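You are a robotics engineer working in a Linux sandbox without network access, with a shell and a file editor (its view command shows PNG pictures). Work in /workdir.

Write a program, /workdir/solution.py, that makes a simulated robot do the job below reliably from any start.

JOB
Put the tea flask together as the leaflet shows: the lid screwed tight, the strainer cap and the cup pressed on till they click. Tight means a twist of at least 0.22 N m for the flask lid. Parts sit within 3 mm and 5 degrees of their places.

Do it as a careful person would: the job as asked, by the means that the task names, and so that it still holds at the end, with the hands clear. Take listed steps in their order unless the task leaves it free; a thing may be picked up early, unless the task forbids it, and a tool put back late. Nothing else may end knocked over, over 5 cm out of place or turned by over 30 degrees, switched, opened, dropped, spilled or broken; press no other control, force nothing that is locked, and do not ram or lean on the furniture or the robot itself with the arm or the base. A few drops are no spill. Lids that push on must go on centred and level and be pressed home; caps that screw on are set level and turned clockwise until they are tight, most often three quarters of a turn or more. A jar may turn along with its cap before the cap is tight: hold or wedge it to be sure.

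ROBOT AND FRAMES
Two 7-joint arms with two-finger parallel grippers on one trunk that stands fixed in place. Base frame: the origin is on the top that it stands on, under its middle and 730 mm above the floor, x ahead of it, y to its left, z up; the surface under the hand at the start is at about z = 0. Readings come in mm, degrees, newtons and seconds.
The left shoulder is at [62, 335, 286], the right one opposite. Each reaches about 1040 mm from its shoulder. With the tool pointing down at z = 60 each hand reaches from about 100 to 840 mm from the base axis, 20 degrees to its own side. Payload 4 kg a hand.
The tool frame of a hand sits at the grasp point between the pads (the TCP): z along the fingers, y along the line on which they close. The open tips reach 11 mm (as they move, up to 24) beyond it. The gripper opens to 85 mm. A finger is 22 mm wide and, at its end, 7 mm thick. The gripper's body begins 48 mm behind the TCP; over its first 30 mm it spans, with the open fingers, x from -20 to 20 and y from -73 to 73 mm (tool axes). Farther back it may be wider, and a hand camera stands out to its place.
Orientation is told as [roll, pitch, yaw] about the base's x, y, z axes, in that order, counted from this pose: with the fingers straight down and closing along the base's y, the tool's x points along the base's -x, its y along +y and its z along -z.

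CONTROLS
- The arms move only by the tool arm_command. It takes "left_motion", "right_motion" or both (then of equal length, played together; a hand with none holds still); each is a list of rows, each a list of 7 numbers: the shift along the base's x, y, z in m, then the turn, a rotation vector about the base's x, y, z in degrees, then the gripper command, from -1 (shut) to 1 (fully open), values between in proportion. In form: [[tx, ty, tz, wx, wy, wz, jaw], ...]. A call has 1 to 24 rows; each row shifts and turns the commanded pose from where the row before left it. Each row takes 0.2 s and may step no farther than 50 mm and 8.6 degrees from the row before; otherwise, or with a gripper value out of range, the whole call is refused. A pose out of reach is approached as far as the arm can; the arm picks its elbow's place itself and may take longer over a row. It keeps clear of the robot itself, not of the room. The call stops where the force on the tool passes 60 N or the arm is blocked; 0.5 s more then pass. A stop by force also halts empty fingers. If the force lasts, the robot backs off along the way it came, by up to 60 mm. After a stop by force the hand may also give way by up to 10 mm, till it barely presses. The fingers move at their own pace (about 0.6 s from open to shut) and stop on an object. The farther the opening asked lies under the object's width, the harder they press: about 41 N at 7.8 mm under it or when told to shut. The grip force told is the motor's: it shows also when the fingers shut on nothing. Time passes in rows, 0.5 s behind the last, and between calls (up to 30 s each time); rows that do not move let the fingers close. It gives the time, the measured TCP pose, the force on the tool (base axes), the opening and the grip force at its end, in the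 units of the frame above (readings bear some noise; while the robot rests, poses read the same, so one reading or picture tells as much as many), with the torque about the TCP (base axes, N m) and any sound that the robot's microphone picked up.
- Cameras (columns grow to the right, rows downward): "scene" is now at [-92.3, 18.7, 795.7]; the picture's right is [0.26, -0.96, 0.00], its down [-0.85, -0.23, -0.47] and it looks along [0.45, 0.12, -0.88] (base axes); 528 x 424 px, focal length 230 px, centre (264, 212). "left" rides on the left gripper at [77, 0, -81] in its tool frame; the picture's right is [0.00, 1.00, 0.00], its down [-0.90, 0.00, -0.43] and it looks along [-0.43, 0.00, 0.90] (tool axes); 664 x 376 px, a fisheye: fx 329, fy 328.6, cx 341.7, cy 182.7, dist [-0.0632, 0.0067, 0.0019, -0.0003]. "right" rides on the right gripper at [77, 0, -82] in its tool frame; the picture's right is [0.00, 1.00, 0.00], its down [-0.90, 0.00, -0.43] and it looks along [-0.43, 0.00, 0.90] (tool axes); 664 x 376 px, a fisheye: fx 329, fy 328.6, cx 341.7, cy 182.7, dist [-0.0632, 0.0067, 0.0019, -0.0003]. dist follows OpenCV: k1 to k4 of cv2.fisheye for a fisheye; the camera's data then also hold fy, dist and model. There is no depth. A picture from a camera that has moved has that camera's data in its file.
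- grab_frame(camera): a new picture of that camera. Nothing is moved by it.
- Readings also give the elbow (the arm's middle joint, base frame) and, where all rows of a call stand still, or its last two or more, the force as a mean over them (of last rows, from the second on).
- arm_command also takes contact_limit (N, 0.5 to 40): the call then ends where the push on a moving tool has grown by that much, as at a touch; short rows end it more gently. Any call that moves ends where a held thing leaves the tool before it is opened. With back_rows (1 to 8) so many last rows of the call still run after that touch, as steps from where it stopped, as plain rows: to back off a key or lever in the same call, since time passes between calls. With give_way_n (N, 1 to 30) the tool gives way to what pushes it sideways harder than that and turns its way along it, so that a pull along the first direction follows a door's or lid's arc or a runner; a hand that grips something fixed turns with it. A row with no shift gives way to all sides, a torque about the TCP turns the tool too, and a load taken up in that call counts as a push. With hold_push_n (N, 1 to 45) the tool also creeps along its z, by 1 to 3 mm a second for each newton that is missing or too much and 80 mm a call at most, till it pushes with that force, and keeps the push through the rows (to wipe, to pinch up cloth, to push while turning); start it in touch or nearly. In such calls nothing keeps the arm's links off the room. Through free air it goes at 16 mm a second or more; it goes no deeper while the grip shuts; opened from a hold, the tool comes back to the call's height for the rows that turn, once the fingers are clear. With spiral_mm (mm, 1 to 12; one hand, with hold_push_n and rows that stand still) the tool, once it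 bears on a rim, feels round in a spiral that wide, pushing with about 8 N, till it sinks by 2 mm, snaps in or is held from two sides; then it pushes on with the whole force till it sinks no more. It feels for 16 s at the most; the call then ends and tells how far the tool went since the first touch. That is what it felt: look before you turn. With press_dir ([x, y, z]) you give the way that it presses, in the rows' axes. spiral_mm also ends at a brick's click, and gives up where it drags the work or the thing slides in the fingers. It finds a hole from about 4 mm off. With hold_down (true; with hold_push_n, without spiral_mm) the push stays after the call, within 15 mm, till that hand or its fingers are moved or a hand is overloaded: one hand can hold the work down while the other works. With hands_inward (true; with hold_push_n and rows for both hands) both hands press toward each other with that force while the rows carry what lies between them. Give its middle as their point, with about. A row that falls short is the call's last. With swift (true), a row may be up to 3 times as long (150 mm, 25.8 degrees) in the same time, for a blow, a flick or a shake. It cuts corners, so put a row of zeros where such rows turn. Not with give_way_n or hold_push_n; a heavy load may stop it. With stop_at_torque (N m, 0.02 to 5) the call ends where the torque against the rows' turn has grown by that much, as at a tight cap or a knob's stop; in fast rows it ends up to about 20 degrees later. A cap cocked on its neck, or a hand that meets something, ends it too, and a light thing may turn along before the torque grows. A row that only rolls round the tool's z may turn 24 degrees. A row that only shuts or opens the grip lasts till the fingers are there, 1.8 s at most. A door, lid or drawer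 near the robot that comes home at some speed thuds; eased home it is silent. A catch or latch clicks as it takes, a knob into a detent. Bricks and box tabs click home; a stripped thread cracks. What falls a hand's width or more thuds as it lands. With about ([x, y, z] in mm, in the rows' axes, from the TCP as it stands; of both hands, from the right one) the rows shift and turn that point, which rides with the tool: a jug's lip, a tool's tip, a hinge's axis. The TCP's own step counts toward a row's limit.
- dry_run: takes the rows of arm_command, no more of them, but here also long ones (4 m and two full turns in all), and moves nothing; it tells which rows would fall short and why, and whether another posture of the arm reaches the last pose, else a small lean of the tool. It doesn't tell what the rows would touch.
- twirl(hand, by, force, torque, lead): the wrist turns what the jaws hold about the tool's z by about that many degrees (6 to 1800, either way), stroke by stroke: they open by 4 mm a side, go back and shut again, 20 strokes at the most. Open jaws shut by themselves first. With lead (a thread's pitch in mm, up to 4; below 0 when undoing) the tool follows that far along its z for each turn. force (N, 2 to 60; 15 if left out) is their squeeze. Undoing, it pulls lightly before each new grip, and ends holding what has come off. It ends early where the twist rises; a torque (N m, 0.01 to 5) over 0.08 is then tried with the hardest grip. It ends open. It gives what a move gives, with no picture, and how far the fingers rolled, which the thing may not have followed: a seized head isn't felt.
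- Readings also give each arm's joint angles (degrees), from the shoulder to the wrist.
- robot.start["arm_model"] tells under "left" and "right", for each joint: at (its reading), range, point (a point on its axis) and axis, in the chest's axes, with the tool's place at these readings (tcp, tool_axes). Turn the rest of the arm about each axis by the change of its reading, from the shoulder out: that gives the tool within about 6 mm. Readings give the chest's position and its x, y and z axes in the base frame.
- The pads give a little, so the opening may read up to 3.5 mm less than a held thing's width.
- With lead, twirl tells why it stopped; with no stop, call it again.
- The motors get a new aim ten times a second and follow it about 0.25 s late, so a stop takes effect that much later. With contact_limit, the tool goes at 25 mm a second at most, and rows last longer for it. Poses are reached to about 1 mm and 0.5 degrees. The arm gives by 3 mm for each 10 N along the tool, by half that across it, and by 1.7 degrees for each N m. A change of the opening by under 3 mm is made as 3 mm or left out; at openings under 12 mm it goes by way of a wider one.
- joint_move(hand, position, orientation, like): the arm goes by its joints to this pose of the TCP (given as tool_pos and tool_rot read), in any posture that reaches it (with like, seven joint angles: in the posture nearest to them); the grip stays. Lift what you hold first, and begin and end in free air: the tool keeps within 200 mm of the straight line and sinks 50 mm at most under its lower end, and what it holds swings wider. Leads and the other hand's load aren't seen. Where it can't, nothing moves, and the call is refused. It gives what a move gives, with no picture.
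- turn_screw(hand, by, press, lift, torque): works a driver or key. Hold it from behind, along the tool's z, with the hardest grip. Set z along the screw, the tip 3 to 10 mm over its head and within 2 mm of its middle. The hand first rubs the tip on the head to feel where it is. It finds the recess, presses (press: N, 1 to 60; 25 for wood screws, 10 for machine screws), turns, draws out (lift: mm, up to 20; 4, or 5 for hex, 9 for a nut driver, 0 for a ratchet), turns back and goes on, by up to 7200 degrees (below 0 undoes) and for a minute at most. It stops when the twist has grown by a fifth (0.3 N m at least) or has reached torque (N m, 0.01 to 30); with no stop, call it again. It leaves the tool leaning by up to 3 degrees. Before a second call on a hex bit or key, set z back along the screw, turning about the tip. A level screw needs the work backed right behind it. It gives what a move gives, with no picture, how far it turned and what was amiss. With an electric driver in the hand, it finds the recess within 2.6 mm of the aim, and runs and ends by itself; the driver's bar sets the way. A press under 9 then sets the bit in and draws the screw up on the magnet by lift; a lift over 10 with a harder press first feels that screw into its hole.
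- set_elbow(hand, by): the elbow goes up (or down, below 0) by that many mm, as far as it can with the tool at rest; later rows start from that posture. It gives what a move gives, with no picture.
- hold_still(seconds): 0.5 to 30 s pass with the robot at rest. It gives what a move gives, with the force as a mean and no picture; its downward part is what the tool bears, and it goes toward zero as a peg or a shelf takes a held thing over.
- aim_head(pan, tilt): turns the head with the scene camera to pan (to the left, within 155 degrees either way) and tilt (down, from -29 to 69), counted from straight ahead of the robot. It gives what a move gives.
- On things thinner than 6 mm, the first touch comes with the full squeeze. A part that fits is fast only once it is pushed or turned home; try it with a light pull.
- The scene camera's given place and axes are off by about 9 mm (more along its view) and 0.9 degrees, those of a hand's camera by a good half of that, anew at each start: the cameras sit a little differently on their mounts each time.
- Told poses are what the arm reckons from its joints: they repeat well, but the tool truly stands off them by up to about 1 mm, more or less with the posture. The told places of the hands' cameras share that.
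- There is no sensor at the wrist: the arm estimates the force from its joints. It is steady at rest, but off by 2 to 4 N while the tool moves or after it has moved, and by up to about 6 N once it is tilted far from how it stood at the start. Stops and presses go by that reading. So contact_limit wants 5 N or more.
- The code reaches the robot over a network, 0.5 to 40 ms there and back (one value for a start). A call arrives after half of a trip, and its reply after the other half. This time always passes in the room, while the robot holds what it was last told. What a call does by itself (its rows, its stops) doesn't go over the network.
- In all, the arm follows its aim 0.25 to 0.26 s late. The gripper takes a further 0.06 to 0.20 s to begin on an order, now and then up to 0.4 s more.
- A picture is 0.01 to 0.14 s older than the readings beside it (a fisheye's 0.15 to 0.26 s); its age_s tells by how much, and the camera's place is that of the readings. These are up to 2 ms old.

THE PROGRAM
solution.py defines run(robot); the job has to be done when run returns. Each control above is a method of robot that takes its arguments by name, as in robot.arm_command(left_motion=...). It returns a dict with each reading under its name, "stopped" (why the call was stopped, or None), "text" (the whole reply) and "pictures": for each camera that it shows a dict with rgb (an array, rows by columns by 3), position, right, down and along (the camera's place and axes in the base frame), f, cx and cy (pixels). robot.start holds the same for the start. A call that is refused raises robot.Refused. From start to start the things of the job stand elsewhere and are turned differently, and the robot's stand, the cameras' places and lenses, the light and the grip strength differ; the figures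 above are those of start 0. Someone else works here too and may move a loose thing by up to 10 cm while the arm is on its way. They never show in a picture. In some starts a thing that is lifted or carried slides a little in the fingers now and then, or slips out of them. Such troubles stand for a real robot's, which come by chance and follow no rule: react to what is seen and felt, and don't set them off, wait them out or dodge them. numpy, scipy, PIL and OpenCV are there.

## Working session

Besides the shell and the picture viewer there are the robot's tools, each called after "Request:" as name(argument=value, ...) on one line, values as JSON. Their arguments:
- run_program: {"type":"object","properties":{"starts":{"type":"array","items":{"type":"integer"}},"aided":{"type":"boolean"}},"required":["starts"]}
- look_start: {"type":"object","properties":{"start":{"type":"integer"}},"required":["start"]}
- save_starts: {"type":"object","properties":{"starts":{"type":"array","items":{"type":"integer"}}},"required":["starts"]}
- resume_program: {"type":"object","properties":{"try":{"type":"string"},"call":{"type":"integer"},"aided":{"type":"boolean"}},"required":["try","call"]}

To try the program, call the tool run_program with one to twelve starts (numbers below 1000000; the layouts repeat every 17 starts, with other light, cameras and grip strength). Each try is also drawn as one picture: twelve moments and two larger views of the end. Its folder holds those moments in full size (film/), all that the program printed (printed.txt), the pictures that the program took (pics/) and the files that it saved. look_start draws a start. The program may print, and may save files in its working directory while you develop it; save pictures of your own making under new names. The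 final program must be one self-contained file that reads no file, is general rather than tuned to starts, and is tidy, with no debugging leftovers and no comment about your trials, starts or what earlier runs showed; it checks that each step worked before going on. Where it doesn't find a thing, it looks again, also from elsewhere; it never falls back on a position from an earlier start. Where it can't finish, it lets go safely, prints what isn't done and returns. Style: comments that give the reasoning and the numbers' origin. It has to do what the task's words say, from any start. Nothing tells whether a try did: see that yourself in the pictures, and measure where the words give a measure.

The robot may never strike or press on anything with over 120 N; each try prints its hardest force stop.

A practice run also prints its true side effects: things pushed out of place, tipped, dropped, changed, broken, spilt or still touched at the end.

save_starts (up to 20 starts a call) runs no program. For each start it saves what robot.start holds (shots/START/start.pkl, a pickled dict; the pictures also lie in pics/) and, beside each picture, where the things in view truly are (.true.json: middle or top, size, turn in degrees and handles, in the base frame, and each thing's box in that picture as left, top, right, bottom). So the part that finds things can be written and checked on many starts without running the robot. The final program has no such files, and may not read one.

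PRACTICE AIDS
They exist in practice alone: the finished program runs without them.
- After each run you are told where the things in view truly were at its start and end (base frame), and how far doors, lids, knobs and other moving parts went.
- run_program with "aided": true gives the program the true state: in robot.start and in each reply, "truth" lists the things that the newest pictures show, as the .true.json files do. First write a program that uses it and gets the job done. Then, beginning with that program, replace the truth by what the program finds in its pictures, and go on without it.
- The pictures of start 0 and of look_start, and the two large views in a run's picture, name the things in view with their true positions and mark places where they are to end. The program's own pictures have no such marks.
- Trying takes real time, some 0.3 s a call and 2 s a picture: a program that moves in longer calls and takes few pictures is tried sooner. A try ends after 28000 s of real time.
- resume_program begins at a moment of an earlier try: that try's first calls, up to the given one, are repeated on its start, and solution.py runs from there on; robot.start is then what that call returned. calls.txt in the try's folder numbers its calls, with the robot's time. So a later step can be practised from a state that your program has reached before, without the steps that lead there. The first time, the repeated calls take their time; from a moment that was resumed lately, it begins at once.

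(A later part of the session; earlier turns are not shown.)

```bash
cd /workdir/dev && cat m3_vision.py
```

```text
# ------------------------------------------------------------------------------------------
# Seeing
# ------------------------------------------------------------------------------------------
# Pictures are read in three channels: lightness, red over green, and blue over green. Only
# steps across an edge are used, so a camera's colour cast and brightness drop out.
#   mix:    the step that the edge makes from outside to inside, in these channels
#   signed: whether its sign is known (bare metal is glaring white from one side, grey from another)
#   faint:  the slope per pixel at which it counts half
Look = namedtuple("Look", "mix signed faint")
ORANGE = Look((0.0, 1.0, 0.0), True, 0.05)
NOT_ORANGE = Look((0.0, -1.0, 0.0), True, 0.05)
TEAL = Look((0.0, -1.0, 0.0), True, 0.035)
NOT_TEAL = Look((0.0, 1.0, 0.0), True, 0.035)
GLASS = Look((-0.1, -1.0, 0.0), True, 0.015)
DARK = Look((-1.0, 0.0, 0.0), True, 0.04)
METAL = Look((1.0, 0.0, 0.0), False, 0.02)
# A round wall shows its arc towards the camera at the height near, and the other at far.
Edge = namedtuple("Edge", "radius near far look")
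EDGES = {       # fitted to pictures of the parts
    FLASK: [Edge(27.3, 19.6, None, TEAL), Edge(25.6, 29.9, None, NOT_TEAL),
            Edge(26.1, 117.6, None, GLASS), Edge(21.1, None, 146.3, GLASS)],
    RING: [Edge(26.8, 0.4, 9.9, ORANGE), Edge(22.2, 8.9, 1.7, NOT_ORANGE)],
    STRAINER: [Edge(14.6, 63.9, 63.9, DARK), Edge(21.1, 65.0, 65.0, METAL), Edge(17.6, 4.7, None, METAL)],
    CAP: [Edge(19.1, 3.9, 7.7, DARK), Edge(8.0, None, 20.2, DARK)],
    LID: [Edge(23.8, 53.0, 53.0, METAL), Edge(25.5, -0.9, None, METAL)],
    CUP: [Edge(28.5, 0.1, 39.0, TEAL)],
}


FITTED_EDGES = {        # what still shows of a part once it is on the flask
    RING: [Edge(26.8, 0.4, 9.9, ORANGE)],
    STRAINER: EDGES[STRAINER][:2],
    CAP: EDGES[CAP],
    LID: EDGES[LID][:1],
    CUP: EDGES[CUP],
}


def flask_edges(top, height):
    """The flask's edges when top is the last part on it: its teal foot, the ring's rim and that part."""
    extra = EDGES[FLASK][3] if top is RING else Edge(26.8, RING.home + 0.4, None, ORANGE)
    return [*EDGES[FLASK][:2], extra,
            *(edge._replace(near=edge.near and edge.near + height, far=edge.far and edge.far + height)
              for edge in FITTED_EDGES[top])]


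class Mount:
    """How a hand's camera truly sits: a shift and a turn off its told place, in its own axes."""

    def __init__(self):
        self.error = np.zeros(6)
        self.spread = np.diag([4.5, 4.5, 7.0, *np.radians([0.5] * 3)]) ** 2     # the stated errors

    def learn(self, change, spread):
        """Some doubt is always kept, as the arm's own error changes with its posture."""
        self.error = self.error + change
        self.spread = spread + np.diag([0.1] * 3 + [np.radians(0.02)] * 3) ** 2

    def doubt(self):
        """How far off a thing may appear, half a metre away and 40 degrees off the camera's axis."""
        slopes = np.hstack([np.eye(3), np.cross([320.0, 0.0, 380.0], np.eye(3)).T])
        across = np.array([[0.76, 0.0, -0.64], [0.0, 1.0, 0.0]]) @ slopes
        return np.sqrt(np.trace(across @ self.spread @ across.T))


class View:
    """One picture of a hand's camera."""

    def __init__(self, picture, mount):
        self.lens, self.mount = picture, mount
        self.told = np.column_stack([picture["right"], picture["down"], picture["along"]])
        colours = cv2.GaussianBlur(picture["rgb"].astype(np.float32), (0, 0), 0.7)
        red, green, blue = np.moveaxis(np.log(colours + 30.0), -1, 0)   # the 30 damps dark grain
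        self.channels = np.dstack([(red + green + blue) / 3, red - green, blue - green])
        rows, columns = np.indices(red.shape)
        self.free = (np.hypot(columns - picture["cx"], rows - picture["cy"]) < 315).astype(np.uint8)
        self.free[:3] = self.free[-3:] = 0

    def slopes(self):
        """How fast the picture changes at each pixel; plain table stays under 0.02."""
        return np.linalg.norm(np.gradient(cv2.GaussianBlur(self.channels, (0, 0), 1.0), axis=(0, 1)), axis=(0, 3))

    def hide(self, corners):
        """Leaves out what lies behind a convex thing that rides on the hand."""
        cv2.fillConvexPoly(self.free, cv2.convexHull(self.project(corners).astype(np.int32)), 0)

    @property
    def eye(self):
        return self.lens["position"] + self.told @ self.mount.error[:3]

    def nearness(self, x, y):
        """How much this view counts for a place: far out, things are small and flattened."""
        return 1.0 / (1.0 + (np.hypot(x - self.eye[0], y - self.eye[1]) / 400.0) ** 4)

    def project(self, points):
        """Pixels of these points, by OpenCV's fisheye model."""
        axes = self.told @ Rotation.from_rotvec(self.mount.error[3:]).as_matrix()
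        x, y, z = np.moveaxis((points - self.eye) @ axes, -1, 0)
        off = np.hypot(x, y) + 1e-9
        angle = np.minimum(np.arctan2(off, z), 1.5)
        scale = angle * np.polyval([*self.lens["dist"][::-1], 1.0], angle * angle) / off
        return np.stack([self.lens["f"] * x * scale + self.lens["cx"],
                         self.lens["fy"] * y * scale + self.lens["cy"]], axis=-1)

    def sample(self, pixels, layer=None):
        """The channels, or another layer, at a table of pixels, and whether each is in free view."""
        pixels, layer = pixels.astype(np.float32), self.channels if layer is None else layer
        return (cv2.remap(layer, pixels, None, cv2.INTER_LINEAR, borderMode=cv2.BORDER_REPLICATE),
                cv2.remap(self.free, pixels, None, cv2.INTER_NEAREST) > 0)


def finger_corners(opening):
    """Both fingers' pads and links as convex sets of corners, in tool axes."""
    half, tip = opening / 2, tip_reach(opening)
    pad = [(half - 1, tip + 1), (half + 9, tip + 1), (half + 16, tip - 38), (half - 1, tip - 38)]
    link = [(half + 2, tip - 34), (half + 30, tip - 34), (66, -56), (6, -56)]
    return [np.array([(x, side * y, z) for x in (-depth, depth) for y, z in outline])
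            for outline, depth in ((pad, 12.0), (link, 19.0)) for side in (-1, 1)]


def outline(edges, foot, axis, eye):
    """Points on the edges as the eye sees them, from the foot; tangents, outward ways, edge numbers."""
    towards = eye - foot - (eye - foot) @ axis * axis
    distance = np.linalg.norm(towards)
    towards, aside = towards / distance, np.cross(axis, towards) / distance
    found = []
    for number, edge in enumerate(edges):
        graze = np.arccos(min(1.0, edge.radius / distance))
        for angle in np.linspace(-np.pi, np.pi, int(2.4 * edge.radius), endpoint=False):
            height = edge.near if abs(angle) < graze else edge.far
            out = np.cos(angle) * towards + np.sin(angle) * aside
            if height is not None:
                found.append((edge.radius * out + height * axis, np.cross(axis, out), out, [number] * 3))
    points, tangents, outward, numbers = np.moveaxis(np.array(found), 1, 0)
    return points, tangents, outward, numbers[:, 0].astype(int)


def trace(view, edges, foot, axis, reach):
    """Looks for the edges up to reach pixels from where they are expected.

    Returns the points in free view, their normals in the picture, how far out along these each
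    edge was found, and how distinct it is, from 0 to 1.
    """
    points, tangents, outward, numbers = outline(edges, foot, axis, view.eye)
    pixels = view.project(foot + points)
    along = view.project(foot + points + tangents) - pixels
    along /= np.linalg.norm(along, axis=1, keepdims=True)
    normals = along[:, ::-1] * [1, -1]
    normals *= np.sign(np.sum(normals * (view.project(foot + points + outward) - pixels), axis=1))[:, None]
    offsets = np.arange(-reach - 1.0, reach + 1.1, 0.5)
    across = pixels[:, None] + offsets[:, None] * normals[:, None]
    profiles, free = zip(*(view.sample(across + shift * along[:, None]) for shift in (-1.0, 0.0, 1.0)))
    looks = [edges[number].look for number in numbers]
    signal = np.einsum("nok,nk->no", np.mean(profiles, axis=0), [look.mix for look in looks])
    slope = (signal[:, :-2] - signal[:, 2:]) / np.array([[look.faint] for look in looks])
    slope = np.where([[look.signed] for look in looks], np.maximum(slope, 0.0), np.abs(slope))
    before, middle, after = slope[:, :-2], slope[:, 1:-1], slope[:, 2:]
    peaks = np.where((middle > before) & (middle >= after), middle, 0.0)
    best = np.argmax(np.sqrt(peaks) * np.exp(-0.5 * (offsets[2:-2] / reach) ** 2), axis=1)
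    pick = np.arange(len(points)), best
    bend = np.minimum(before[pick] - 2 * middle[pick] + after[pick], -1e-6)
    found = offsets[2:-2][best] + np.clip(0.25 * (before[pick] - after[pick]) / bend, -0.25, 0.25)
    seen = free[1][:, len(offsets) // 2]
    return points[seen], normals[seen], found[seen], (peaks[pick] ** 2 / (1 + peaks[pick] ** 2))[seen]


GRID = 2.0      # mm between the places tried in a search


def match_map(view, edges, corner, shape):
    """How well the edges show, from 0 to 1, were the part's foot at each place of a level grid.

    The picture is laid flat at each edge's height, where the edge is a true circle. A slope
    counts for a place if it crosses the circle squarely and in the right colour, and against
    it if it runs otherwise, so that print and clutter average out to nothing.
    """
    rim = int(32.0 / GRID)
    xs, ys = (corner[i] + GRID * np.arange(-rim, shape[i] + rim) for i in (0, 1))
    xs, ys = np.meshgrid(xs, ys, indexing="ij")
    planes = {}

    def slopes(height, look):
        if height not in planes:
            flat, free = view.sample(view.project(np.dstack([xs, ys, 0 * xs + corner[2] + height])))
            flat = cv2.GaussianBlur(flat, (0, 0), 0.7)
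            planes[height] = np.gradient(flat, axis=(0, 1)), free
        (by_x, by_y), free = planes[height]
        mix = np.float32(look.mix) / look.faint
        dx, dy = by_x @ mix, by_y @ mix
        energy = dx * dx + dy * dy
        stray = (by_x[..., 2] ** 2 + by_y[..., 2] ** 2) if look.mix[1] <= 0 else 0.0
        if look.mix[0] and not look.mix[1]:
            stray = stray + by_x[..., 1] ** 2 + by_y[..., 1] ** 2
        return dx, dy, energy + np.float32(stray) / look.faint ** 2, free

    inner = np.s_[rim:-rim, rim:-rim]
    to_x, to_y = (view.eye[0] - xs[inner]).astype(np.float32), (view.eye[1] - ys[inner]).astype(np.float32)
    total, seen, count = (np.zeros(shape, np.float32) for _ in range(3))
    for edge in edges:
        layers = {height: slopes(height, edge.look) for height in {edge.near, edge.far} - {None}}
        for angle in np.arange(0.0, 360.0, 18.0):
            cos, sin = heading(angle)[:2].tolist()
            i, j = rim + round(edge.radius * cos / GRID), rim + round(edge.radius * sin / GRID)
            facing = to_x * cos + to_y * sin > edge.radius
            for height, (dx, dy, energy, free) in layers.items():
                at = np.s_[i:i + shape[0], j:j + shape[1]]
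                used = (facing & (height == edge.near)) | (~facing & (height == edge.far))
                inward = -(dx[at] * cos + dy[at] * sin)
                if edge.look.signed:
                    inward = np.maximum(inward, 0.0)
                match = np.maximum((2 * inward * inward - energy[at]) / (energy[at] + 1.0), -0.5)
                total += match * (used & free[at])
                seen += used & free[at]
                count += used
    return total / np.maximum(count, 1.0), seen / np.maximum(count, 1.0)


Fit = namedtuple("Fit", "foot axis centre weight share")


def settle(view, edges, foot, axis=UP, frame=np.eye(3), slack=(8.0, 8.0, 8.0, 1e-3), reaches=(4.0, 2.5, 1.5)):
    """Shifts and tips a part till its edges lie on the picture's.

    Slack is how far it may be off along the frame's three axes, and in degrees about the second.
    The result holds the middle of the edges found, how firmly the picture fixes that point (the
    inverse of its covariance), and the share of the edges in view that fit to within a pixel.
    """
    state = np.zeros(5)       # the shift, the tilt, and by how many pixels blur swells the outline
    firm = np.diag(np.array([*slack, 0.3]) ** -2.0)
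    pivot = foot + axis * max(edge.far or edge.near for edge in edges)     # about where the jaws hold
    fit = Fit(foot, axis, foot, np.zeros((3, 3)), 0.0)
    for reach in reaches:
        points, normals, found, strength = trace(view, edges, fit.foot, fit.axis, reach)
        if strength.sum() < 6.0:
            return fit._replace(share=0.0)
        points, found = fit.foot + points, found - state[4]
        nudges = [*frame.T, np.cross(np.radians(frame[:, 1]), points - pivot)]
        moves = [view.project(points + nudge) - view.project(points) for nudge in nudges]
        slopes = np.column_stack([*np.sum(normals * moves, axis=2), np.ones(len(points))])
        step = np.zeros(5)
        for tolerance in np.geomspace(reach, max(0.5, reach / 3), 5):
            weights = strength / (1 + ((found - slopes @ step) / tolerance) ** 2) ** 2 / 0.5 ** 2
            normal = slopes.T @ (weights[:, None] * slopes) + firm
            step = np.linalg.solve(normal, slopes.T @ (weights * found) - firm @ state)
        state = state + step
        turn = Rotation.from_rotvec(state[3] * frame[:, 1], degrees=True)
        fit = Fit(pivot + frame @ state[:3] + turn.apply(foot - pivot), turn.apply(axis),
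                  np.average(points, axis=0, weights=weights) + frame @ step[:3],
                  frame @ np.linalg.inv(np.linalg.inv(normal)[:3, :3]) @ frame.T,
                  np.mean(strength * (np.abs(found - slopes @ step) < 1.0)))
    return fit


def join(sightings, foot, firmness):
    """The one place that explains a hand's fits from several poses, if its camera is let shift.

    Firmness is what is known of the place beforehand. Returns the place, the mount's change and
    new spread, and each fit's squared miss in units of its own scatter.
    """
    normal, pull, rows = np.zeros((9, 9)), np.zeros(9), []
    normal[:3, :3], normal[3:, 3:] = firmness, np.linalg.inv(sightings[0][0].mount.spread)
    for view, fit in sightings:
        ray = fit.centre - view.eye
        slopes = np.hstack([np.eye(3), -view.told, np.cross(ray, view.told.T).T])
        # The arm's own error varies from pose to pose, and blur blunts what size tells of distance.
        weight = np.linalg.inv(np.linalg.inv(fit.weight) + np.outer(ray, ray) * 0.008 ** 2
                               + np.eye(3) * (0.2 ** 2 + ray @ ray * 0.0012 ** 2))
        normal += slopes.T @ weight @ slopes
        pull += slopes.T @ weight @ (fit.foot - foot)
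        rows.append((slopes, weight, fit.foot - foot))
    spread = np.linalg.inv(normal)
    change = spread @ pull
    misses = [(seen - slopes @ change) @ weight @ (seen - slopes @ change) for slopes, weight, seen in rows]
    strain = change[3:] @ np.linalg.solve(sightings[0][0].mount.spread, change[3:])
    return foot + change[:3], change[3:], spread[3:, 3:], np.array(misses) + strain / (len(rows) + 2)


def blemish(view, part, foot):
    """How far a lid's or cup's top is from a plain disc; a glass, or one upside down, shows a rim."""
    offsets = np.arange(6.0, 33.0)[:, None, None] * [heading(angle) for angle in range(0, 360, 12)]
    offsets *= part.radius / LID.radius
    light = view.sample(view.project(foot + part.height * UP + offsets))[0][..., 0]
    face = (offsets[:14] + UP).reshape(-1, 3)
    rough = np.std(light[:14].ravel() - face @ np.linalg.lstsq(face, light[:14].ravel(), rcond=None)[0])
    rim = np.minimum(light[11:14].mean(axis=0), light[24:].mean(axis=0)) - light[15:23].min(axis=0)
    return rough + 0.2 * max(np.median(rim) - 0.05, 0.0)


Sighting = namedtuple("Sighting", "foot fits proof change spread")
LEVEL = np.diag([1e-6, 1e-6, 0.3 ** -2])        # of a thing on the table the height is known
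ALOFT = np.diag([1e-6, 1e-6, 10.0 ** -2])       # of one on the flask it is to be found


def measure(edges, views, guess, firmness):
    """Where a part stands, near guess, by those of one hand's views that agree on it.

    Its proof is the share of the edges that fit, over all views that should show them.
    """
    reach = int((5.0 + 2.0 * views[0].mount.doubt()) / GRID)
    corner = guess - GRID * np.array([reach, reach, 0])
    fits, chances = [], 0.2
    for view in views:
        match, seen = match_map(view, edges, corner, (2 * reach + 1, 2 * reach + 1))
        if seen[reach, reach] > 0.4:
            chances += view.nearness(*guess[:2])
            peak = corner + GRID * np.array([*divmod(match.argmax(), len(match)), 0])
            first = max(4.0, round(5.0 * view.lens["f"] / np.linalg.norm(peak - view.eye)))   # it is good to 5 mm
            fit = max((settle(view, edges, peak, reaches=(first, 4.0, 2.5, 1.5)), settle(view, edges, guess)),
                      key=lambda fit: fit.share)
            if fit.share > 0.25:
                fits.append((view, fit))
    while fits:
        foot, change, spread, misses = join(fits, guess, firmness)
        if misses.max() < 14.0:
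            proof = sum(fit.share * view.nearness(*guess[:2]) for view, fit in fits) / chances
            return Sighting(foot, fits, proof, change, spread)
        del fits[np.argmax(misses)]
    return Sighting(guess, [], 0.0, None, None)


def likely(sighting):
    return sighting.proof > 0.25


def certain(sighting):
    """Seen from over it, a part proves itself by over 0.5, and anything else by under 0.37."""
    return sighting.proof > 0.4


def plain_topped(part, sighting):
    """An upright lid's or cup's blemish is under 0.016; that of anything else is over 0.03."""
    return min(blemish(view, part, fit.foot) for view, fit in sighting.fits) < 0.022


def search(edges, views, around, reach):
    """Likely places of a part's foot, level with around and within reach of it; the likeliest first."""
    xs, ys = (around[i] + np.arange(-reach, reach + 1.0, GRID) for i in (0, 1))
    total, chances = np.zeros((2, len(xs), len(ys)))
    for view in views:
        i, j = (np.flatnonzero(np.abs(line - view.eye[k]) < 560.0) for k, line in enumerate((xs, ys)))
        if len(i) and len(j):
            match, seen = match_map(view, edges, (xs[i[0]], ys[j[0]], around[2]), (len(i), len(j)))
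            size = 2 * max(1, round(view.mount.doubt() / GRID)) + 1
            match = cv2.dilate(match, cv2.getStructuringElement(cv2.MORPH_ELLIPSE, (size, size)))
            nearness = view.nearness(xs[i, None], ys[None, j])
            total[np.ix_(i, j)] += nearness * match
            chances[np.ix_(i, j)] += nearness * seen
    votes = cv2.GaussianBlur(total / (chances + 0.7), (0, 0), 1.0)
    i, j = np.nonzero((votes == ndimage.maximum_filter(votes, 15)) & (votes > 0.05))
    return [np.array([xs[i[k]], ys[j[k]], around[2]]) for k in np.argsort(-votes[i, j])]


def level_grid(around, reach, pitch, height):
    """A square table of points at that height."""
    span = np.arange(-reach, reach + 0.1, pitch)
    return np.dstack(np.broadcast_arrays(around[0] + span[:, None], around[1] + span, height))


def footprints(views, around, reach):
    """Where something stands round a place: the cells 30 up that no view sees bare table through."""
    cells = level_grid(around, reach, 10.0, 30.0)
    seen, bare = np.zeros((2, *cells.shape[:2]))
    for view in views:
        plain = cv2.distanceTransform((view.slopes() < 0.03).astype(np.uint8), cv2.DIST_L2, 3)
        plain, free = view.sample(view.project(cells), plain)
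        seen += free
        bare += free & (plain * np.linalg.norm(cells - view.eye, axis=-1) / view.lens["f"] > 10.0)
    return cells[(seen >= 2) & (bare == 0)][:, :2]


def open_table(views, feet):
    """The stretch of plain table that the parts stand on, as cells; whatever turns up there is a part.

    Round a cell of bare table no pixel shows an edge, round a glass a seventh of them do.
    """
    cells = level_grid(np.median(feet, axis=0), 450.0, 6.0, 25.0)
    disc = np.array([radius * heading(angle) for radius in (8.0, 17.0, 26.0) for angle in range(0, 360, 30)])
    plain = np.zeros(cells.shape[:2], bool)
    for view in views:
        edges = cv2.GaussianBlur((view.slopes() > 0.02).astype(np.float32), (0, 0), 1.5)
        edges, free = view.sample(view.project(cells.reshape(-1, 1, 3) + disc), edges)
        plain |= (free.all(axis=1) & (edges.mean(axis=1) < 0.05)).reshape(plain.shape)
    patches, to_part = ndimage.label(plain)[0], cKDTree(feet[:, :2]).query(cells[..., :2])[0]
    stretch = np.isin(patches, patches[plain & (to_part < 70.0)]) | (to_part < 42.0)
    return cells[ndimage.binary_fill_holes(stretch)][:, :2]


class Eyes:
    """The hands' cameras. Each part seen from several sides also teaches how the camera sits."""

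    def __init__(self, link):
        self.link = link
        self.mounts = {"left": Mount(), "right": Mount()}

    def look(self, arm):
        self.link.call("hold_still", seconds=0.5)     # a fisheye's picture is up to 0.26 s old
        picture = self.link.call("grab_frame", camera=arm.side)["pictures"][arm.side]
        position, axes = arm.measured()
        view = View(picture, self.mounts[arm.side])
        for corners in finger_corners(arm.reading("width")):
            view.hide(position + corners @ axes.T)
        return view

    def find(self, edges, views, around, reach, convincing, free=None, firmness=LEVEL):
        """The foot of the thing with these edges, or None.

        Of the sightings only the convincing ones count, and of the places only the free ones.
        """
        hands = [[view for view in views if view.mount is mount] for mount in self.mounts.values()]
        guesses = np.array([around, *search(edges, views, around, reach)])
        guesses = guesses[free(guesses)] if free else guesses
        sightings = [measure(edges, own, guess, firmness) for guess in guesses[:8] for own in hands if own]
        for sighting in sorted(sightings, key=lambda sighting: -sighting.proof):
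            if len(sighting.fits) >= min(len(views), 2) and convincing(sighting):
                if len(sighting.fits) > 1:
                    sighting.fits[0][0].mount.learn(sighting.change, sighting.spread)
                return sighting.foot
        return None

    def follow_load(self, arm, view):
        """Updates where the load sits in the jaws, and hides it in the view.

        The first picture, taken before the part is lifted, fixes how its true place looks to
        this camera. Later ones show by how much it has slid along its axis since.
        """
        load, (position, axes) = arm.load, arm.measured()
        first = load.bias is None
        foot, axis = position + axes @ (load.foot + (0.0 if first else load.bias)), axes @ load.axis
        way, slack = (axes[:, 0], (3.0, 1.0, 0.4, 1e-3)) if first else (axis, (0.1, 0.3, 3.0, 1e-3))
        fits = [settle(view, EDGES[load.part], foot + slide * way, axis, axes, slack)
                for slide in np.arange(-14.0, 15.0, 2.0)]
        fit = max(fits, key=lambda fit: fit.share - 0.004 * np.linalg.norm(fit.foot - foot))
        shift = (fit.foot - foot) @ axes if fit.share > 0.5 else np.zeros(3)
        if first:
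            pushed = shift * [abs(shift[0]) > 2.0, 0, 0]      # more than the camera errs: it was moved
            load.foot, load.bias = load.foot + pushed, shift - pushed
        else:
            load.foot = load.foot + load.axis * (shift @ load.axis)
        view.hide(position + load.corners() @ axes.T)
```

```bash
cd /workdir/dev && cat m3b_fallen.py m4_room.py
```

```text
# ------------------------------------------------------------------------------------------
# Seeing a part that has fallen over
# ------------------------------------------------------------------------------------------
# The parts tall enough to topple, as cylinders (radius, from, to) along the axis from the middle.
SHAPES = {STRAINER: [(17.6, -32.5, 22.5), (21.0, 22.5, 32.5)], LID: [(25.5, -26.5, 26.5)], CUP: [(29.0, -20.0, 20.0)]}
# From close by the pale strainer proves itself by 0.3 or more and lid and cup by over 0.55, while
# shadows and neighbours reach two thirds of that.
FALLEN_PROOF = {STRAINER: 0.26, LID: 0.42, CUP: 0.42}
Fallen = namedtuple("Fallen", "middle axis proof")      # the axis runs from the part's foot to its top


def resting_height(part, lying):
    """The height of a part's middle; a lying strainer rests on its flange and its bottom's edge."""
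    return (part.radius + part.waist / 2) / 2 if lying else part.height / 2


def silhouette(part, middles, axis, eye):
    """Points on a part's silhouette and the tangents there, for each of these places of its middle."""
    ahead = (eye - middles) @ axis
    towards = eye - middles - ahead[:, None] * axis
    towards /= np.linalg.norm(towards, axis=1, keepdims=True)
    aside, shape, found = np.cross(axis, towards), SHAPES[part], []
    for radius, low, high in shape:
        for along, side in product(np.linspace(low + 3.0, high - 3.0, 2 + int((high - low) / 12.0)), (-1, 1)):
            found.append((along * axis + side * radius * aside, 0 * aside + axis))
        for along, outward in ((low, -1), (high, 1)):
            if along != shape[0][2] or outward < 0 or len(shape) == 1:
                # An end turned to the eye shows its far arc against the table, else its near one.
                hidden = (outward * (ahead - along) > 0) & (along in (shape[0][1], shape[-1][2]))
                bulge = np.where(hidden[:, None], -towards, towards)
                for cos, sin, _ in map(heading, np.linspace(-64.0, 64.0, 5)):
                    found.append((along * axis + radius * (cos * bulge + sin * aside), cos * aside - sin * bulge))
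    offsets, tangents = np.transpose(found, (1, 2, 0, 3))
    return middles[:, None] + offsets, tangents


def edge_field(view, look, blur):
    """Each pixel's edge as a vector at twice its angle, so that its sign drops out; at most 1 long."""
    down, right = np.gradient(cv2.GaussianBlur(view.channels @ np.float32(look.mix), (0, 0), 0.8) / look.faint)
    field = np.dstack([down * down - right * right, -2 * right * down]) / (right * right + down * down + 1.0)[..., None]
    return cv2.GaussianBlur(field, (0, 0), blur)


def fallen_proofs(part, views, middles, axes, blur):
    """How well the silhouette shows, up to 1, for each axis and each place of the middle."""
    total, chances = np.zeros((2, len(axes), len(middles)))
    for view in views:
        field = edge_field(view, TEAL if part is CUP else METAL, blur)
        for number, axis in enumerate(axes):
            points, tangents = silhouette(part, middles, axis, view.eye)
            pixels = view.project(points)
            right, down = np.moveaxis(view.project(points + tangents) - pixels, -1, 0)
            edges, free = view.sample(pixels, field)
            match = (edges[..., 0] * (right * right - down * down) + edges[..., 1] * 2 * right * down)
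            total[number] += np.mean(free * match / (right * right + down * down + 1e-9), axis=1)
            chances[number] += np.mean(free, axis=1)
    return total / np.maximum(chances, 0.6 * len(views))


def find_fallen(part, views, around, reach, free):
    """The likeliest ways in which a part lies on its side or stands on its head at a free place."""
    found = []
    for axes in ([heading(angle) for angle in range(0, 360, 15)], [-UP]):
        lying = len(axes) > 1
        middles = level_grid(around, reach, 5.0, resting_height(part, lying)).reshape(-1, 3)
        middles = middles[free(middles)]
        if not len(middles):
            break
        proofs = fallen_proofs(part, views, middles, axes, 2.0)
        for _ in range(3):
            number, best = np.unravel_index(proofs.argmax(), proofs.shape)
            proofs[:, np.linalg.norm(middles - middles[best], axis=1) < 25.0] = -1.0
            turns = np.add.outer([0.0, 180.0], np.arange(-12.0, 13.0, 3.0)).ravel() if lying else [0.0]
            turned = Rotation.from_rotvec(np.outer(turns, UP), degrees=True).apply(axes[number])
            near = level_grid(middles[best], 10.0, 1.0, middles[best, 2]).reshape(-1, 3)
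            fine = fallen_proofs(part, views, near, turned, 0.6)
            number, nearest = np.unravel_index(fine.argmax(), fine.shape)
            found.append(Fallen(near[nearest], turned[number], fine.max()))
    return sorted(found, key=lambda fallen: -fallen.proof)


def open_end(part, views, fallen):
    """Turns a lying lid's or cup's axis the right way round: its open end, the foot, looks darker."""
    def shade(way):
        view = max(views, key=lambda view: (view.eye - fallen.middle) @ way)
        disc = [way * part.height / 2 + part.radius * (across * np.cross(way, UP) + up * UP)
                for across in np.linspace(-0.6, 0.6, 9) for up in (0.0, 0.2, 0.4, 0.6)]
        table = [way * (part.height / 2 + 45.0) + across * np.cross(way, UP) for across in np.linspace(-40, 40, 36)]
        light = view.sample(view.project(fallen.middle + np.array([disc, table])))[0][..., 0]
        return np.subtract(*np.median(light, axis=1))

    return fallen.axis if shade(-fallen.axis) < shade(fallen.axis) else -fallen.axis


# ------------------------------------------------------------------------------------------
# Keeping clear
# ------------------------------------------------------------------------------------------
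# What stands on the table as part of the robot, measured in the hand cameras' pictures.
ROBOT_POSTS = [(0, 0, 48, 36), (0, 0, 40, 90), (60, 330, 50, 340), (60, -330, 50, 340)]  # x y r top
PLATE_MIDDLE, PLATE_HALF = np.array([-13.0, 0.0, 98.0]), np.array([87.0, 27.0, 10.0])
POLE = np.linspace([0.0, 0.0, 108.0], [-160.0, 0.0, 750.0], 34)    # the head's pole, radius 20
CRUISE = 250.0      # at this TCP height every carried part clears the flask's top by over 15
AMPLE = 25.0        # more clearance than this earns a pose or a route nothing
TWISTS = np.arange(-130.0, 131.0, 10.0)     # farther from mid range the elbow swings out
LEANS = (0.0, -9.0, 9.0, -17.0, 17.0, -25.0, 25.0)   # close to a shoulder the tool has to lean
# Rests for the left hand (mirrored for the right), ever farther out of the way.
RESTS = [(340.0, 240.0, 420.0), (280.0, 330.0, 420.0), (180.0, 330.0, 410.0), (150.0, 560.0, 420.0)]


def plate_distance(points):
    return np.linalg.norm(np.maximum(np.abs(points - PLATE_MIDDLE) - PLATE_HALF, 0.0), axis=-1)


class Room:
    """What the hands have to keep clear of, and routes that do so."""

    def __init__(self, arms):
        self.arms = arms
        self.places = {}             # part -> the middle of its foot, while it stands on the table
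        self.flask_top = FLASK.height
        self.clutter = np.zeros((0, 2))     # the table's cells that other things stand on
        self.open_table = None              # a tree of those that only the parts stand on

    def other(self, arm):
        return self.arms[1] if arm is self.arms[0] else self.arms[0]

    def note_clutter(self, views, around, reach):
        """Takes over the footprints seen round a place, except those of the parts themselves."""
        cells = footprints(views, around, reach)
        cells = cells[self.open_table.query(cells)[0] > 4.3]      # half a cell's diagonal
        for part, foot in self.places.items():
            cells = cells[np.linalg.norm(cells - foot[:2], axis=1) > part.radius + 22.0]
        self.clutter = np.vstack([self.clutter[np.abs(self.clutter - around[:2]).max(axis=1) > reach], cells])

    def gaps_to_known(self, places, but=None):
        """How far each place is from the robot's posts and from the parts, except the one named."""
        things = [post[:3] for post in ROBOT_POSTS]
        things = np.array(things + [(*foot[:2], part.radius) for part, foot in self.places.items() if part is not but])
        return (np.linalg.norm(places[:, None, :2] - things[:, :2], axis=-1) - things[:, 2]).min(axis=1)

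    def free_for(self, part, places, stray=15.0):
        """At which places the part could be: where nothing else is, and at most stray off the open table."""
        free = self.gaps_to_known(places, but=part) > 14.0      # no part is under 17 in radius
        return free if self.open_table is None else free & (self.open_table.query(places[:, :2])[0] < stray)

    def bare(self, places):
        """How far the table is bare round each of these places."""
        return np.minimum(self.gaps_to_known(places), cKDTree(self.clutter).query(places[:, :2])[0])

    def clearance(self, arm, poses, opening=None, but=None, other_at=None):
        """The least gap at each pose; minus infinity where the arm cannot reach.

        The part named by but is left out. The other arm counts only if other_at gives its poses.
        """
        centres, radii = arm.balls(poses, arm.opening if opening is None else opening)
        posts = list(ROBOT_POSTS)
        for part, foot in self.places.items():
            if part is not but:
                posts.append((*foot[:2], max(part.radius, 29.5 * (part is FLASK)),
                              self.flask_top if part is FLASK else part.height))
        posts = np.array(posts, float)
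        aside = np.linalg.norm(centres[..., None, :2] - posts[:, :2], axis=-1) - posts[:, 2]
        above = centres[..., None, 2] - posts[:, 3]
        gaps = [np.where(above > 0, np.hypot(np.maximum(aside, 0.0), above), aside).min(axis=-1),
                plate_distance(centres), cKDTree(POLE).query(centres)[0] - 20.0]
        if len(self.clutter):
            # Footprints come out 10 too wide and tell no height: cups end at 100, and the leaflet
            # leans back by 1 in 3. Being unsure, they count less than what is known to be in the way.
            loose = cKDTree(self.clutter).query(centres[..., :2])[0] + 10.0 - radii
            loose += np.maximum(centres[..., 2] - 100.0, 0.0) / 3.0
            gaps.append(np.maximum(loose, 9.0 + loose / 4.0) + radii)
        if other_at is not None:
            others, sizes = self.other(arm).balls(other_at, 85.0)
            others, sizes = others.reshape(-1, 3), np.tile(sizes, len(other_at))
            for size in np.unique(sizes):
                gaps.append(cKDTree(others[sizes == size]).query(centres)[0] - size)
        gap = (np.min(gaps, axis=0) - radii).min(axis=1)
        return np.where(arm.posture(poses).reachable, gap, -np.inf)

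    def route(self, arm, goal):
        """Stations to the goal: the simplest way that is clear enough, else the clearest, or None."""
        start, other_at = arm.pose, self.other(arm).pose[None]
        short = np.linalg.norm((goal - start)[:2]) < 100.0
        ways = [[goal]] if short and min(start[2], goal[2]) >= 140.0 else []
        for height in (max(start[2], goal[2], CRUISE), CRUISE, 330.0, 420.0):
            rise, sink = start.copy(), goal.copy()
            rise[2], sink[2] = max(start[2], height), max(goal[2], height)
            rise[4], sink[4] = np.clip([rise[4], sink[4]], *LEANS[-2:])     # leaning more, it cannot rise far
            # Mast and shoulders stand at the back, so a detour leads forward.
            ways += [[rise, (rise + sink) / 2 + [forward, 0, 0, 0, 0], sink, goal] for forward in (0, 110, 220)]
            # Near the end of its reach the arm has to draw in before the wrist can turn.
            ways.append([rise, arm.eased(rise), arm.eased(sink), sink, goal])
        ends = self.clearance(arm, np.array([start, goal]), other_at=other_at)
        wanted = min(AMPLE, *ends[np.isfinite(ends)] - 1.0) if np.isfinite(ends).any() else AMPLE
        best, best_gap = None, -np.inf
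        for way in ways:
            poses = np.vstack([between(a, b, 20.0, 8.0) for a, b in zip([start, *way], way)])
            gaps = self.clearance(arm, poses, other_at=other_at)
            gap = gaps[np.argmax(np.isfinite(gaps)):].min()    # it may begin outside the margins
            if gap > best_gap:
                best, best_gap = way, gap
            if gap >= wanted:
                break
        return best if best_gap > min(wanted, 0.0) - 10.0 else None

    def go(self, arm, goal, roughly):
        way = self.route(arm, goal)
        if way is None:
            raise Trouble(f"the {arm.side} hand has no way to {np.round(goal[:3])}")
        arm.move(*way, step=45.0 if arm.load is None else 25.0, roughly=roughly)

    def travel(self, arm, goal, roughly=False):
        """Goes to the goal in a good posture.

        While the upper arm stands upright, its roll and the shoulder's turn can wind up against
        each other till one meets its stop. A joint move undoes that; as it may swing the tool
        about, it is made high over everything on the table.
        """
        arm.raise_elbow()
        if abs(arm.reading("joint angles")[2]) > 75.0:
            print("  unroll", arm.side, arm.reading("joint angles"))  # DEV
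            self.go(arm, arm.aloft(), roughly=True)
            arm.unroll()
            print("  unrolled", arm.reading("joint angles"))  # DEV
        self.go(arm, goal, roughly)

    def make_way(self, arm, work):
        """Takes the other hand out of the way of these poses of this one."""
        idle = self.other(arm)
        # Beyond the shoulder there may be a wall, unless the parts stand on that side.
        rests = RESTS if any(foot[1] * idle.sign > 200.0 for foot in self.places.values()) else RESTS[:-1]
        spots = [[x, y * idle.sign, z, idle.easy_yaw((x, y * idle.sign)), 0.0] for x, y, z in rests]
        poses = np.array([idle.pose, *spots])
        choice = np.argmax(np.minimum(self.clearance(idle, poses, other_at=work), 40.0))
        if choice > 0:
            self.travel(idle, poses[choice], roughly=True)


def aimed_poses(arm, point, back, pitches=(0.0,)):
    """Poses round the wrist's range whose tool axis meets the point, back mm beyond the TCP."""
    poses = np.array([[0.0, 0.0, 0.0, arm.easy_yaw(point) + twist, pitch]
                      for pitch in pitches for twist in TWISTS])
    poses[:, :3] = point - back * tool_axes(poses)[:, :, 2]
    return poses


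def poses_over(arm, *points):
    """The room that a hand needs to work and look at these places."""
    return np.vstack([aimed_poses(arm, np.array([*point[:2], height]), 0.0)[::4]
                      for point in points for height in (60.0, 200.0, 340.0)])
```

```bash
cd /workdir/dev && sed -n 1,330p m5_job.py
```

```text
# ------------------------------------------------------------------------------------------
# The job
# ------------------------------------------------------------------------------------------
# A look round from 400 up takes in a circle of over 300, so these cover all that the hands reach.
LOOKOUTS = np.array([(420.0, -150.0, 0.0), (420.0, 150.0, 0.0), (250.0, 620.0, 0.0), (250.0, -620.0, 0.0)])
WHOLE_TABLE = np.array([400.0, 0.0, 0.0]), 900.0
HIGH_UP, CLOSE_BY = np.array([340.0, 400.0]), np.array([200.0, 240.0, 280.0])    # heights to look from
MOVED = 130.0       # someone may move a thing by up to 100
# Lid and cup go on from 1 off, about what the aim is good to. A part that lands on a rim is
# lifted and tried again round the aim, first to either side in turn.
AIMS = [np.zeros(3), *(1.2 * heading(angle) for angle in (0, 120, 240)),
        *(2.0 * heading(angle) for angle in (60, 180, 300))]
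ATTEMPTS = 6        # at each step
LIGHT_STROKES = 2   # the lid is pressed lightly for one turn, within which its thread takes
SWING = 45.0        # leaning so far, the hand's camera still clears the table by 10
SWINGS = np.linspace(-SWING, SWING, 5)
TIGHT = 0.26        # N m: the 0.22 asked for, and the scatter of a mean of six readings
# How a fallen part is taken: by which hand, in which pose, across which width, and where it is
# then turned; gap is the least clearance in all that.
Rescue = namedtuple("Rescue", "arm pose width turning gap")


def open_for(part):
    return min(85.0, part.width + 20.0)


def about_middle(width, middles, yaws, pitches):
    """Poses that hold a part's middle 11 behind the fingertips, which so clear the table at any lean."""
    poses = np.column_stack([column.ravel() for column in np.broadcast_arrays(*middles.T, yaws, pitches)])
    return backed(poses, tip_reach(width) - 11.0)


def clear_of_mast(foot, part):
    """The shift that takes a part out from under the mast's plate, which overhangs the table."""
    away = (foot - np.clip(foot, PLATE_MIDDLE - PLATE_HALF, PLATE_MIDDLE + PLATE_HALF)) * FLAT
    distance = np.linalg.norm(away) + 1e-6
    return away / distance * max(0.0, part.radius + 14.0 - distance)


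class Job:
    def __init__(self, robot):
        self.link = Link(robot)
        self.arms = [Arm(self.link, side) for side in ("left", "right")]
        self.room = Room(self.arms)
        self.eyes = Eyes(self.link)
        self.edges = dict(EDGES)     # the flask's change as parts go on
        self.first_places = None     # where the parts stood at first
        self.overview = []           # pictures from high over them
        self.flask_seen_by = None    # each arm has its own small error, so each measures for itself
        self.last_place = None       # where the part at hand was last seen or let go
        self.fast = []               # the parts that have clicked or come tight
        self.fitted = []             # those seen at home as well
        self.twists = []             # the lid's, stroke by stroke

    # -- finding things -------------------------------------------------------------------

    def best_pose(self, arm, poses, yaw, **options):
        """The clearest of the poses; among clear ones the most upright and nearest to yaw."""
        gaps = self.room.clearance(arm, poses, **options)
        scores = np.minimum(gaps, AMPLE) - 0.5 * np.abs(poses[:, 4]) - 0.08 * np.abs(poses[:, 3] - yaw)
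        if not np.isfinite(scores.max()):
            raise Trouble(f"the {arm.side} hand does not reach {np.round(poses[0, :2])}")
        return poses[np.argmax(scores)]

    def nearer_arm(self, point):
        return self.arms[0] if point[1] > 0 else self.arms[1]

    def look(self, arm):
        """A picture; with a load also a check of it, as it may have slid or slipped out."""
        view = self.eyes.look(arm)
        if arm.load is not None:
            arm.check_load()
            self.eyes.follow_load(arm, view)
        return view

    def look_round(self, arm, point, heights):
        """Pictures of the point from three sides, which also show how the camera sits."""
        out = (point - arm.shoulder) * FLAT
        farthest = 700.0 - 0.3 * min(heights)       # beyond this the upright tool is out of reach
        point = arm.shoulder + out * min(1.0, farthest / np.linalg.norm(out))
        self.room.make_way(arm, poses_over(arm, point))
        poses = np.vstack([aimed_poses(arm, np.array([*point[:2], height - 120.0]), 120.0, LEANS)
                           for height in heights])
        middle = arm.easy_yaw(point)
        views = []
        for twist in np.array([110.0, 0.0, -110.0]) * (1 if arm.pose[3] > middle else -1):
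            self.room.travel(arm, self.best_pose(arm, poses, middle + twist), roughly=True)
            views.append(self.look(arm))
        return views

    def locate(self, part, views, around, reach, from_above=False):
        """Notes where a part stands upright on the table, if the pictures show it.

        Only pictures from above tell for certain; from the side, parts are seen faintly.
        """
        def convincing(sighting):
            proven = certain if from_above and part is not FLASK else likely
            topped = part is LID or (part is CUP and from_above)
            return proven(sighting) and (not topped or plain_topped(part, sighting))

        free = partial(self.room.free_for, part, stray=40.0)
        foot = self.eyes.find(self.edges[part], views, around, reach, convincing, free)
        if foot is not None:
            self.room.places[part] = foot * FLAT
        return foot is not None

    def survey(self):
        """Finds all parts: each hand looks round from where it starts, then one from over the parts."""
        def locate_all(around, reach):
            earlier, self.room.places = self.room.places, {}
            for part in (CUP, RING, CAP, STRAINER, LID, FLASK):     # the plainest to see come first
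                self.locate(part, views, around, reach)
            self.room.places = earlier | self.room.places

        views = [self.look(arm) for arm in self.arms]
        for arm in self.arms:
            views += self.look_round(arm, arm.aloft()[:3], HIGH_UP[1:])
        locate_all(*WHOLE_TABLE)
        for lookout in LOOKOUTS:
            if len(self.room.places) < len(EDGES) / 2:
                views += self.look_round(self.nearer_arm(lookout), lookout, HIGH_UP[1:])
                locate_all(*WHOLE_TABLE)
        if not self.room.places:
            raise Trouble("no part is to be seen")
        # What only passed for a part from one side gives itself away once these pictures are added.
        middle = np.median(list(self.room.places.values()), axis=0)
        self.overview = self.look_round(self.nearer_arm(middle), middle, HIGH_UP)
        views += self.overview
        locate_all(middle, 450.0)
        self.first_places = np.array(list(self.room.places.values()))
        self.room.open_table = cKDTree(open_table(self.overview, self.first_places))
        if FLASK not in self.room.places:
            self.seek(FLASK, middle)

    def seek(self, part, around):
        """Looks for a part that is not where it was: from over that place, then over the other parts'."""
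        if part is not FLASK:
            self.room.places.pop(part, None)
            self.last_place = around
        visited = []
        for point in (around, *sorted(self.first_places, key=lambda place: np.linalg.norm(place - around))):
            if all(np.linalg.norm(point - earlier) > 120.0 for earlier in visited):
                visited.append(point)
                arm = next((arm for arm in self.arms if arm.load), self.nearer_arm(point))
                views = self.look_round(arm, point, HIGH_UP)
                if self.locate(part, views, point, 300.0, from_above=True):
                    return
                if part in SHAPES and self.raise_fallen(part, views, point):
                    return
        raise Trouble(f"the {part.name} is nowhere to be seen on the table")

    def inspect(self, arm, part):
        """Measures from close by where a part stands, and what stands round it."""
        for _ in range(4):
            before = self.room.places[part]
            heights = CLOSE_BY + (self.room.flask_top - 100.0) * (part is FLASK)
            views = self.look_round(arm, before, heights)
            if not self.locate(part, views, before, MOVED, from_above=True):
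                self.seek(part, before)
            elif np.linalg.norm(self.room.places[part] - before) < 15.0:
                break
        else:
            raise Trouble(f"the {part.name} is not found in one place twice")
        for other, place in list(self.room.places.items()):
            if other not in (part, FLASK) and np.linalg.norm(place - before) < 150.0:
                self.locate(other, views, place, 30.0)
        self.room.note_clutter(self.overview + views, before, 200.0)
        if part is FLASK:
            self.flask_seen_by = arm

    def still_there(self, arm, part):
        """Whether one picture shows the part where it was measured; by itself it is good to 3 or so."""
        foot = self.eyes.find(self.edges[part], [self.look(arm)], self.room.places[part], 14.0, likely)
        return foot is not None and np.linalg.norm(foot - self.room.places[part]) < 4.0

    # -- taking a part up -----------------------------------------------------------------

    def placings(self, arm, load):
        """The poses that would set this load on the flask, and their clearance."""
        foot = self.room.places[FLASK]
        poses = np.array([load.upright_pose(foot + load.part.seat * UP, arm.easy_yaw(foot) + twist)
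                          for twist in TWISTS])
        above = poses.copy()
        above[:, 2] = CRUISE
        return poses, np.minimum(self.room.clearance(arm, poses, but=FLASK),
                                 self.room.clearance(arm, above, but=FLASK))

    def grasp(self, arm, part):
        """The best pose to take the part with this hand, and its score."""
        foot = self.room.places[part]
        poses = aimed_poses(arm, foot + (part.tips + 4.0) * UP, tip_reach(part.width) - 4.0, LEANS)
        poses[:, 2] += 11.0 * np.abs(np.sin(np.radians(poses[:, 4])))   # a leaning tip's low corner
        gaps = np.min([self.room.clearance(arm, backed(poses, by), open_for(part), but=part)
                       for by in (0.0, 30.0, 60.0)], axis=0)
        lifted = poses.copy()
        lifted[:, 2] = CRUISE
        scores = (np.where(arm.posture(lifted).reachable, np.minimum(gaps, 18.0), -np.inf)
                  - 0.4 * np.abs(poses[:, 4]) - 0.015 * np.abs(poses[:, 3] - arm.easy_yaw(foot))
                  - 0.006 * (np.linalg.norm(foot - arm.shoulder)
                             + np.linalg.norm(self.room.places[FLASK] - arm.shoulder)))
        for lean in LEANS:      # the lean stays as it is all the way to the flask
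            chosen = poses[:, 4] == lean
            pose = poses[chosen][0]
            load = Load(part, (foot - pose[:3]) @ tool_axes(pose), UP @ tool_axes(pose))
            scores[chosen] += min(self.placings(arm, load)[1].max(), 18.0)
        return poses[np.argmax(scores)], scores.max() + 1.0 * (arm is self.flask_seen_by)

    def fetch(self, part):
        """Takes the part up; returns the arm that holds it."""
        if part not in self.room.places:
            self.seek(part, self.last_place)
        arm = max(self.arms, key=lambda arm: self.grasp(arm, part)[1])
        self.room.make_way(arm, poses_over(arm, self.room.places[part], self.room.places[FLASK]))
        if arm is not self.flask_seen_by:
            self.inspect(arm, FLASK)
        self.inspect(arm, part)
        foot, (pose, score) = self.room.places[part], self.grasp(arm, part)
        if not np.isfinite(score):
            raise Trouble(f"the {arm.side} hand does not reach the {part.name}")
        self.room.travel(arm, backed(pose, 55.0))
        if not self.still_there(arm, part):
            raise Trouble(f"the {part.name} is no longer where it was")
        arm.grip(open_for(part))
        arm.move(backed(pose, part.height - part.tips + 8.0))
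        if arm.feel(pose, 8.0) or abs(arm.grip(0.0) - part.width) > 2.5:
            raise Trouble(f"the hand missed the {part.name}")
        position, axes = arm.measured()
        drawn = arm.shifted(clear_of_mast(foot, part))
        arm.load = Load(part, (foot - position) @ axes * [1, 0, 1], UP @ axes, drawn)   # the jaws centre it
        self.last_place = self.room.places.pop(part)
        self.look(arm)
        arm.move(raised(arm.pose, 8.0), raised(drawn, 8.0), raised(drawn, 68.0), step=20.0)
        self.look(arm)
        return arm

    def let_go(self, arm):
        arm.grip(min(85.0, arm.reading("width") + 15.0))
        arm.load, self.last_place = None, arm.pose[:3] * FLAT
        arm.back_off(55.0)
        arm.grip(85.0)

    def put_back(self, arm):
        """Sets the load down where it was taken from; one that is being turned is over its place already."""
        if arm.load.origin is not None:
            self.room.travel(arm, raised(arm.load.origin, 25.0))
        arm.feel(raised(arm.pose, -arm.pose[2]))
        self.let_go(arm)

    # -- standing a fallen part up --------------------------------------------------------

    def raise_fallen(self, part, views, around):
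        """Stands the part up if the pictures show it fallen over; tells whether it now stands."""
        free = partial(self.room.free_for, part)
        for guess in find_fallen(part, views, around, 300.0, free)[:3]:
            if guess.proof < 0.75 * FALLEN_PROOF[part]:     # from high up it shows less well
                break
            close = self.look_round(self.nearer_arm(guess.middle), guess.middle, CLOSE_BY)
            for other, place in list(self.room.places.items()):     # one that was moved could pass for it
                if other is not FLASK and np.linalg.norm((place - guess.middle) * FLAT) < MOVED:
                    self.locate(other, close, place, MOVED, from_above=True)
            if self.locate(part, close, guess.middle * FLAT, 40.0, from_above=True):
                return True
            fallen = next(iter(find_fallen(part, close, guess.middle, 60.0, free)), None)
            if fallen is not None and fallen.proof > FALLEN_PROOF[part]:
                self.last_place = fallen.middle * FLAT
                self.room.note_clutter(self.overview + views + close, np.median(self.first_places, axis=0), 450.0)
                alike = part is not STRAINER and fallen.axis[2] == 0.0      # in outline, at both ends
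                self.stand_up(part, fallen.middle, open_end(part, close, fallen) if alike else fallen.axis)
                return True
        return False

    def still_lying(self, arm, part, middle, axis):
        """Whether one picture shows the fallen part where it was measured, as it may have rolled on."""
        near = level_grid(middle, 14.0, 1.0, middle[2]).reshape(-1, 3)
        proofs = fallen_proofs(part, [self.look(arm)], near, [axis], 0.6)[0]
        print("  still lying", round(proofs.max(), 2), near[proofs.argmax()] - middle)  # DEV
        return proofs.max() > 0.25 and np.linalg.norm(near[proofs.argmax()] - middle) < 6.0

    def fallen_grasp(self, arm, middle, width, yaws):
        """The best pose to take a fallen part with this hand, and its clearance."""
        poses = about_middle(width, middle, *np.meshgrid(yaws, (*LEANS, -35.0, 35.0, -SWING, SWING)))
        gaps = np.min([self.room.clearance(arm, backed(poses, by), width + 14.0) for by in (0, 30, 60)], axis=0)
        twists = np.abs(poses[:, 3] - arm.easy_yaw(middle))
        best = np.argmax(np.minimum(gaps, 18.0) - 0.2 * np.abs(poses[:, 4]) - 0.015 * twists)
        return poses[best], gaps[best]

    def turning_place(self, arm, part):
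        """A pose near the parts' middle from which the hand can swing to both sides, and its clearance."""
        middle = np.median(self.first_places, axis=0)
        places = level_grid(middle, 250.0, 25.0, 25.0).reshape(-1, 3)
        room = np.where(self.room.free_for(part, places, stray=4.3), self.room.bare(places), 0.0)
        poses = np.array([[*place, arm.easy_yaw(place) + twist, 0.0] for twist in TWISTS[::2]
                          for place in places[room >= min(55.0, room.max())]])
        swung = [about_middle(part.waist, poses[:, :3], poses[:, 3], pitch) for pitch in SWINGS]
        gaps = np.min([self.room.clearance(arm, each, part.waist + 14.0) for each in swung], axis=0)
        best = np.argmax(np.minimum(gaps, AMPLE) - 0.02 * np.linalg.norm(poses[:, :3] - middle, axis=1))
        return poses[best], gaps[best]

    def plan_rescue(self, part, middle, axis, by_ends=False):
        """The clearer of the two hands' ways to take a fallen part, across its waist or by its ends."""
        width, plans = part.height if by_ends else part.waist, []
        along = np.degrees(np.arctan2(axis[1], axis[0])) + 90.0 * by_ends + np.arange(-540.0, 541.0, 180.0)
        for arm in sorted(self.arms, key=lambda arm: np.linalg.norm(middle - arm.shoulder)):
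            pose, gap = self.fallen_grasp(arm, middle, width, arm.easy_yaw(middle) + TWISTS if axis[2] else along)
            turning, room = self.turning_place(arm, part)
            plans.append(Rescue(arm, pose, width, turning, min(gap, room, 15.0)))
        print("  plans", by_ends, *((p.arm.side, p.pose, p.turning, round(p.gap, 1)) for p in plans))  # DEV
        return max(plans, key=lambda plan: plan.gap)

    def grip_fallen(self, plan, part, middle, axis, origin=None):
        if not -3.5 < plan.arm.grip(0.0) - plan.width < 10.0:       # the strainer's flange adds 7
            raise Trouble(f"the hand missed the fallen {part.name}")
        position, axes = plan.arm.measured()
        foot = middle - part.height / 2 * axis
        plan.arm.load = Load(part, (foot - position) @ axes, axis @ axes, origin)

    def carry_fallen(self, plan, part, middle, axis):
        """Takes a fallen part up and holds it over the turning place, leaning as it was taken."""
        arm, pose, width, turning, gap = plan
        if gap < -10.0:     # the hand's balls are on the ample side, and a neighbour may be brushed
            raise Trouble(f"the fallen {part.name} lies where no hand can take it")
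        way = between(raised(pose, 220.0), raised(turning, 220.0), 50.0, 45.0)
        self.room.make_way(arm, np.vstack([pose, way, about_middle(width, turning[:3], turning[3], SWINGS)]))
        self.room.travel(arm, backed(pose, 60.0))
        if not self.still_lying(arm, part, middle, axis):
            raise Trouble(f"the fallen {part.name} is no longer where it was")
        arm.grip(width + 14.0)
        arm.move(backed(pose, 45.0))
```

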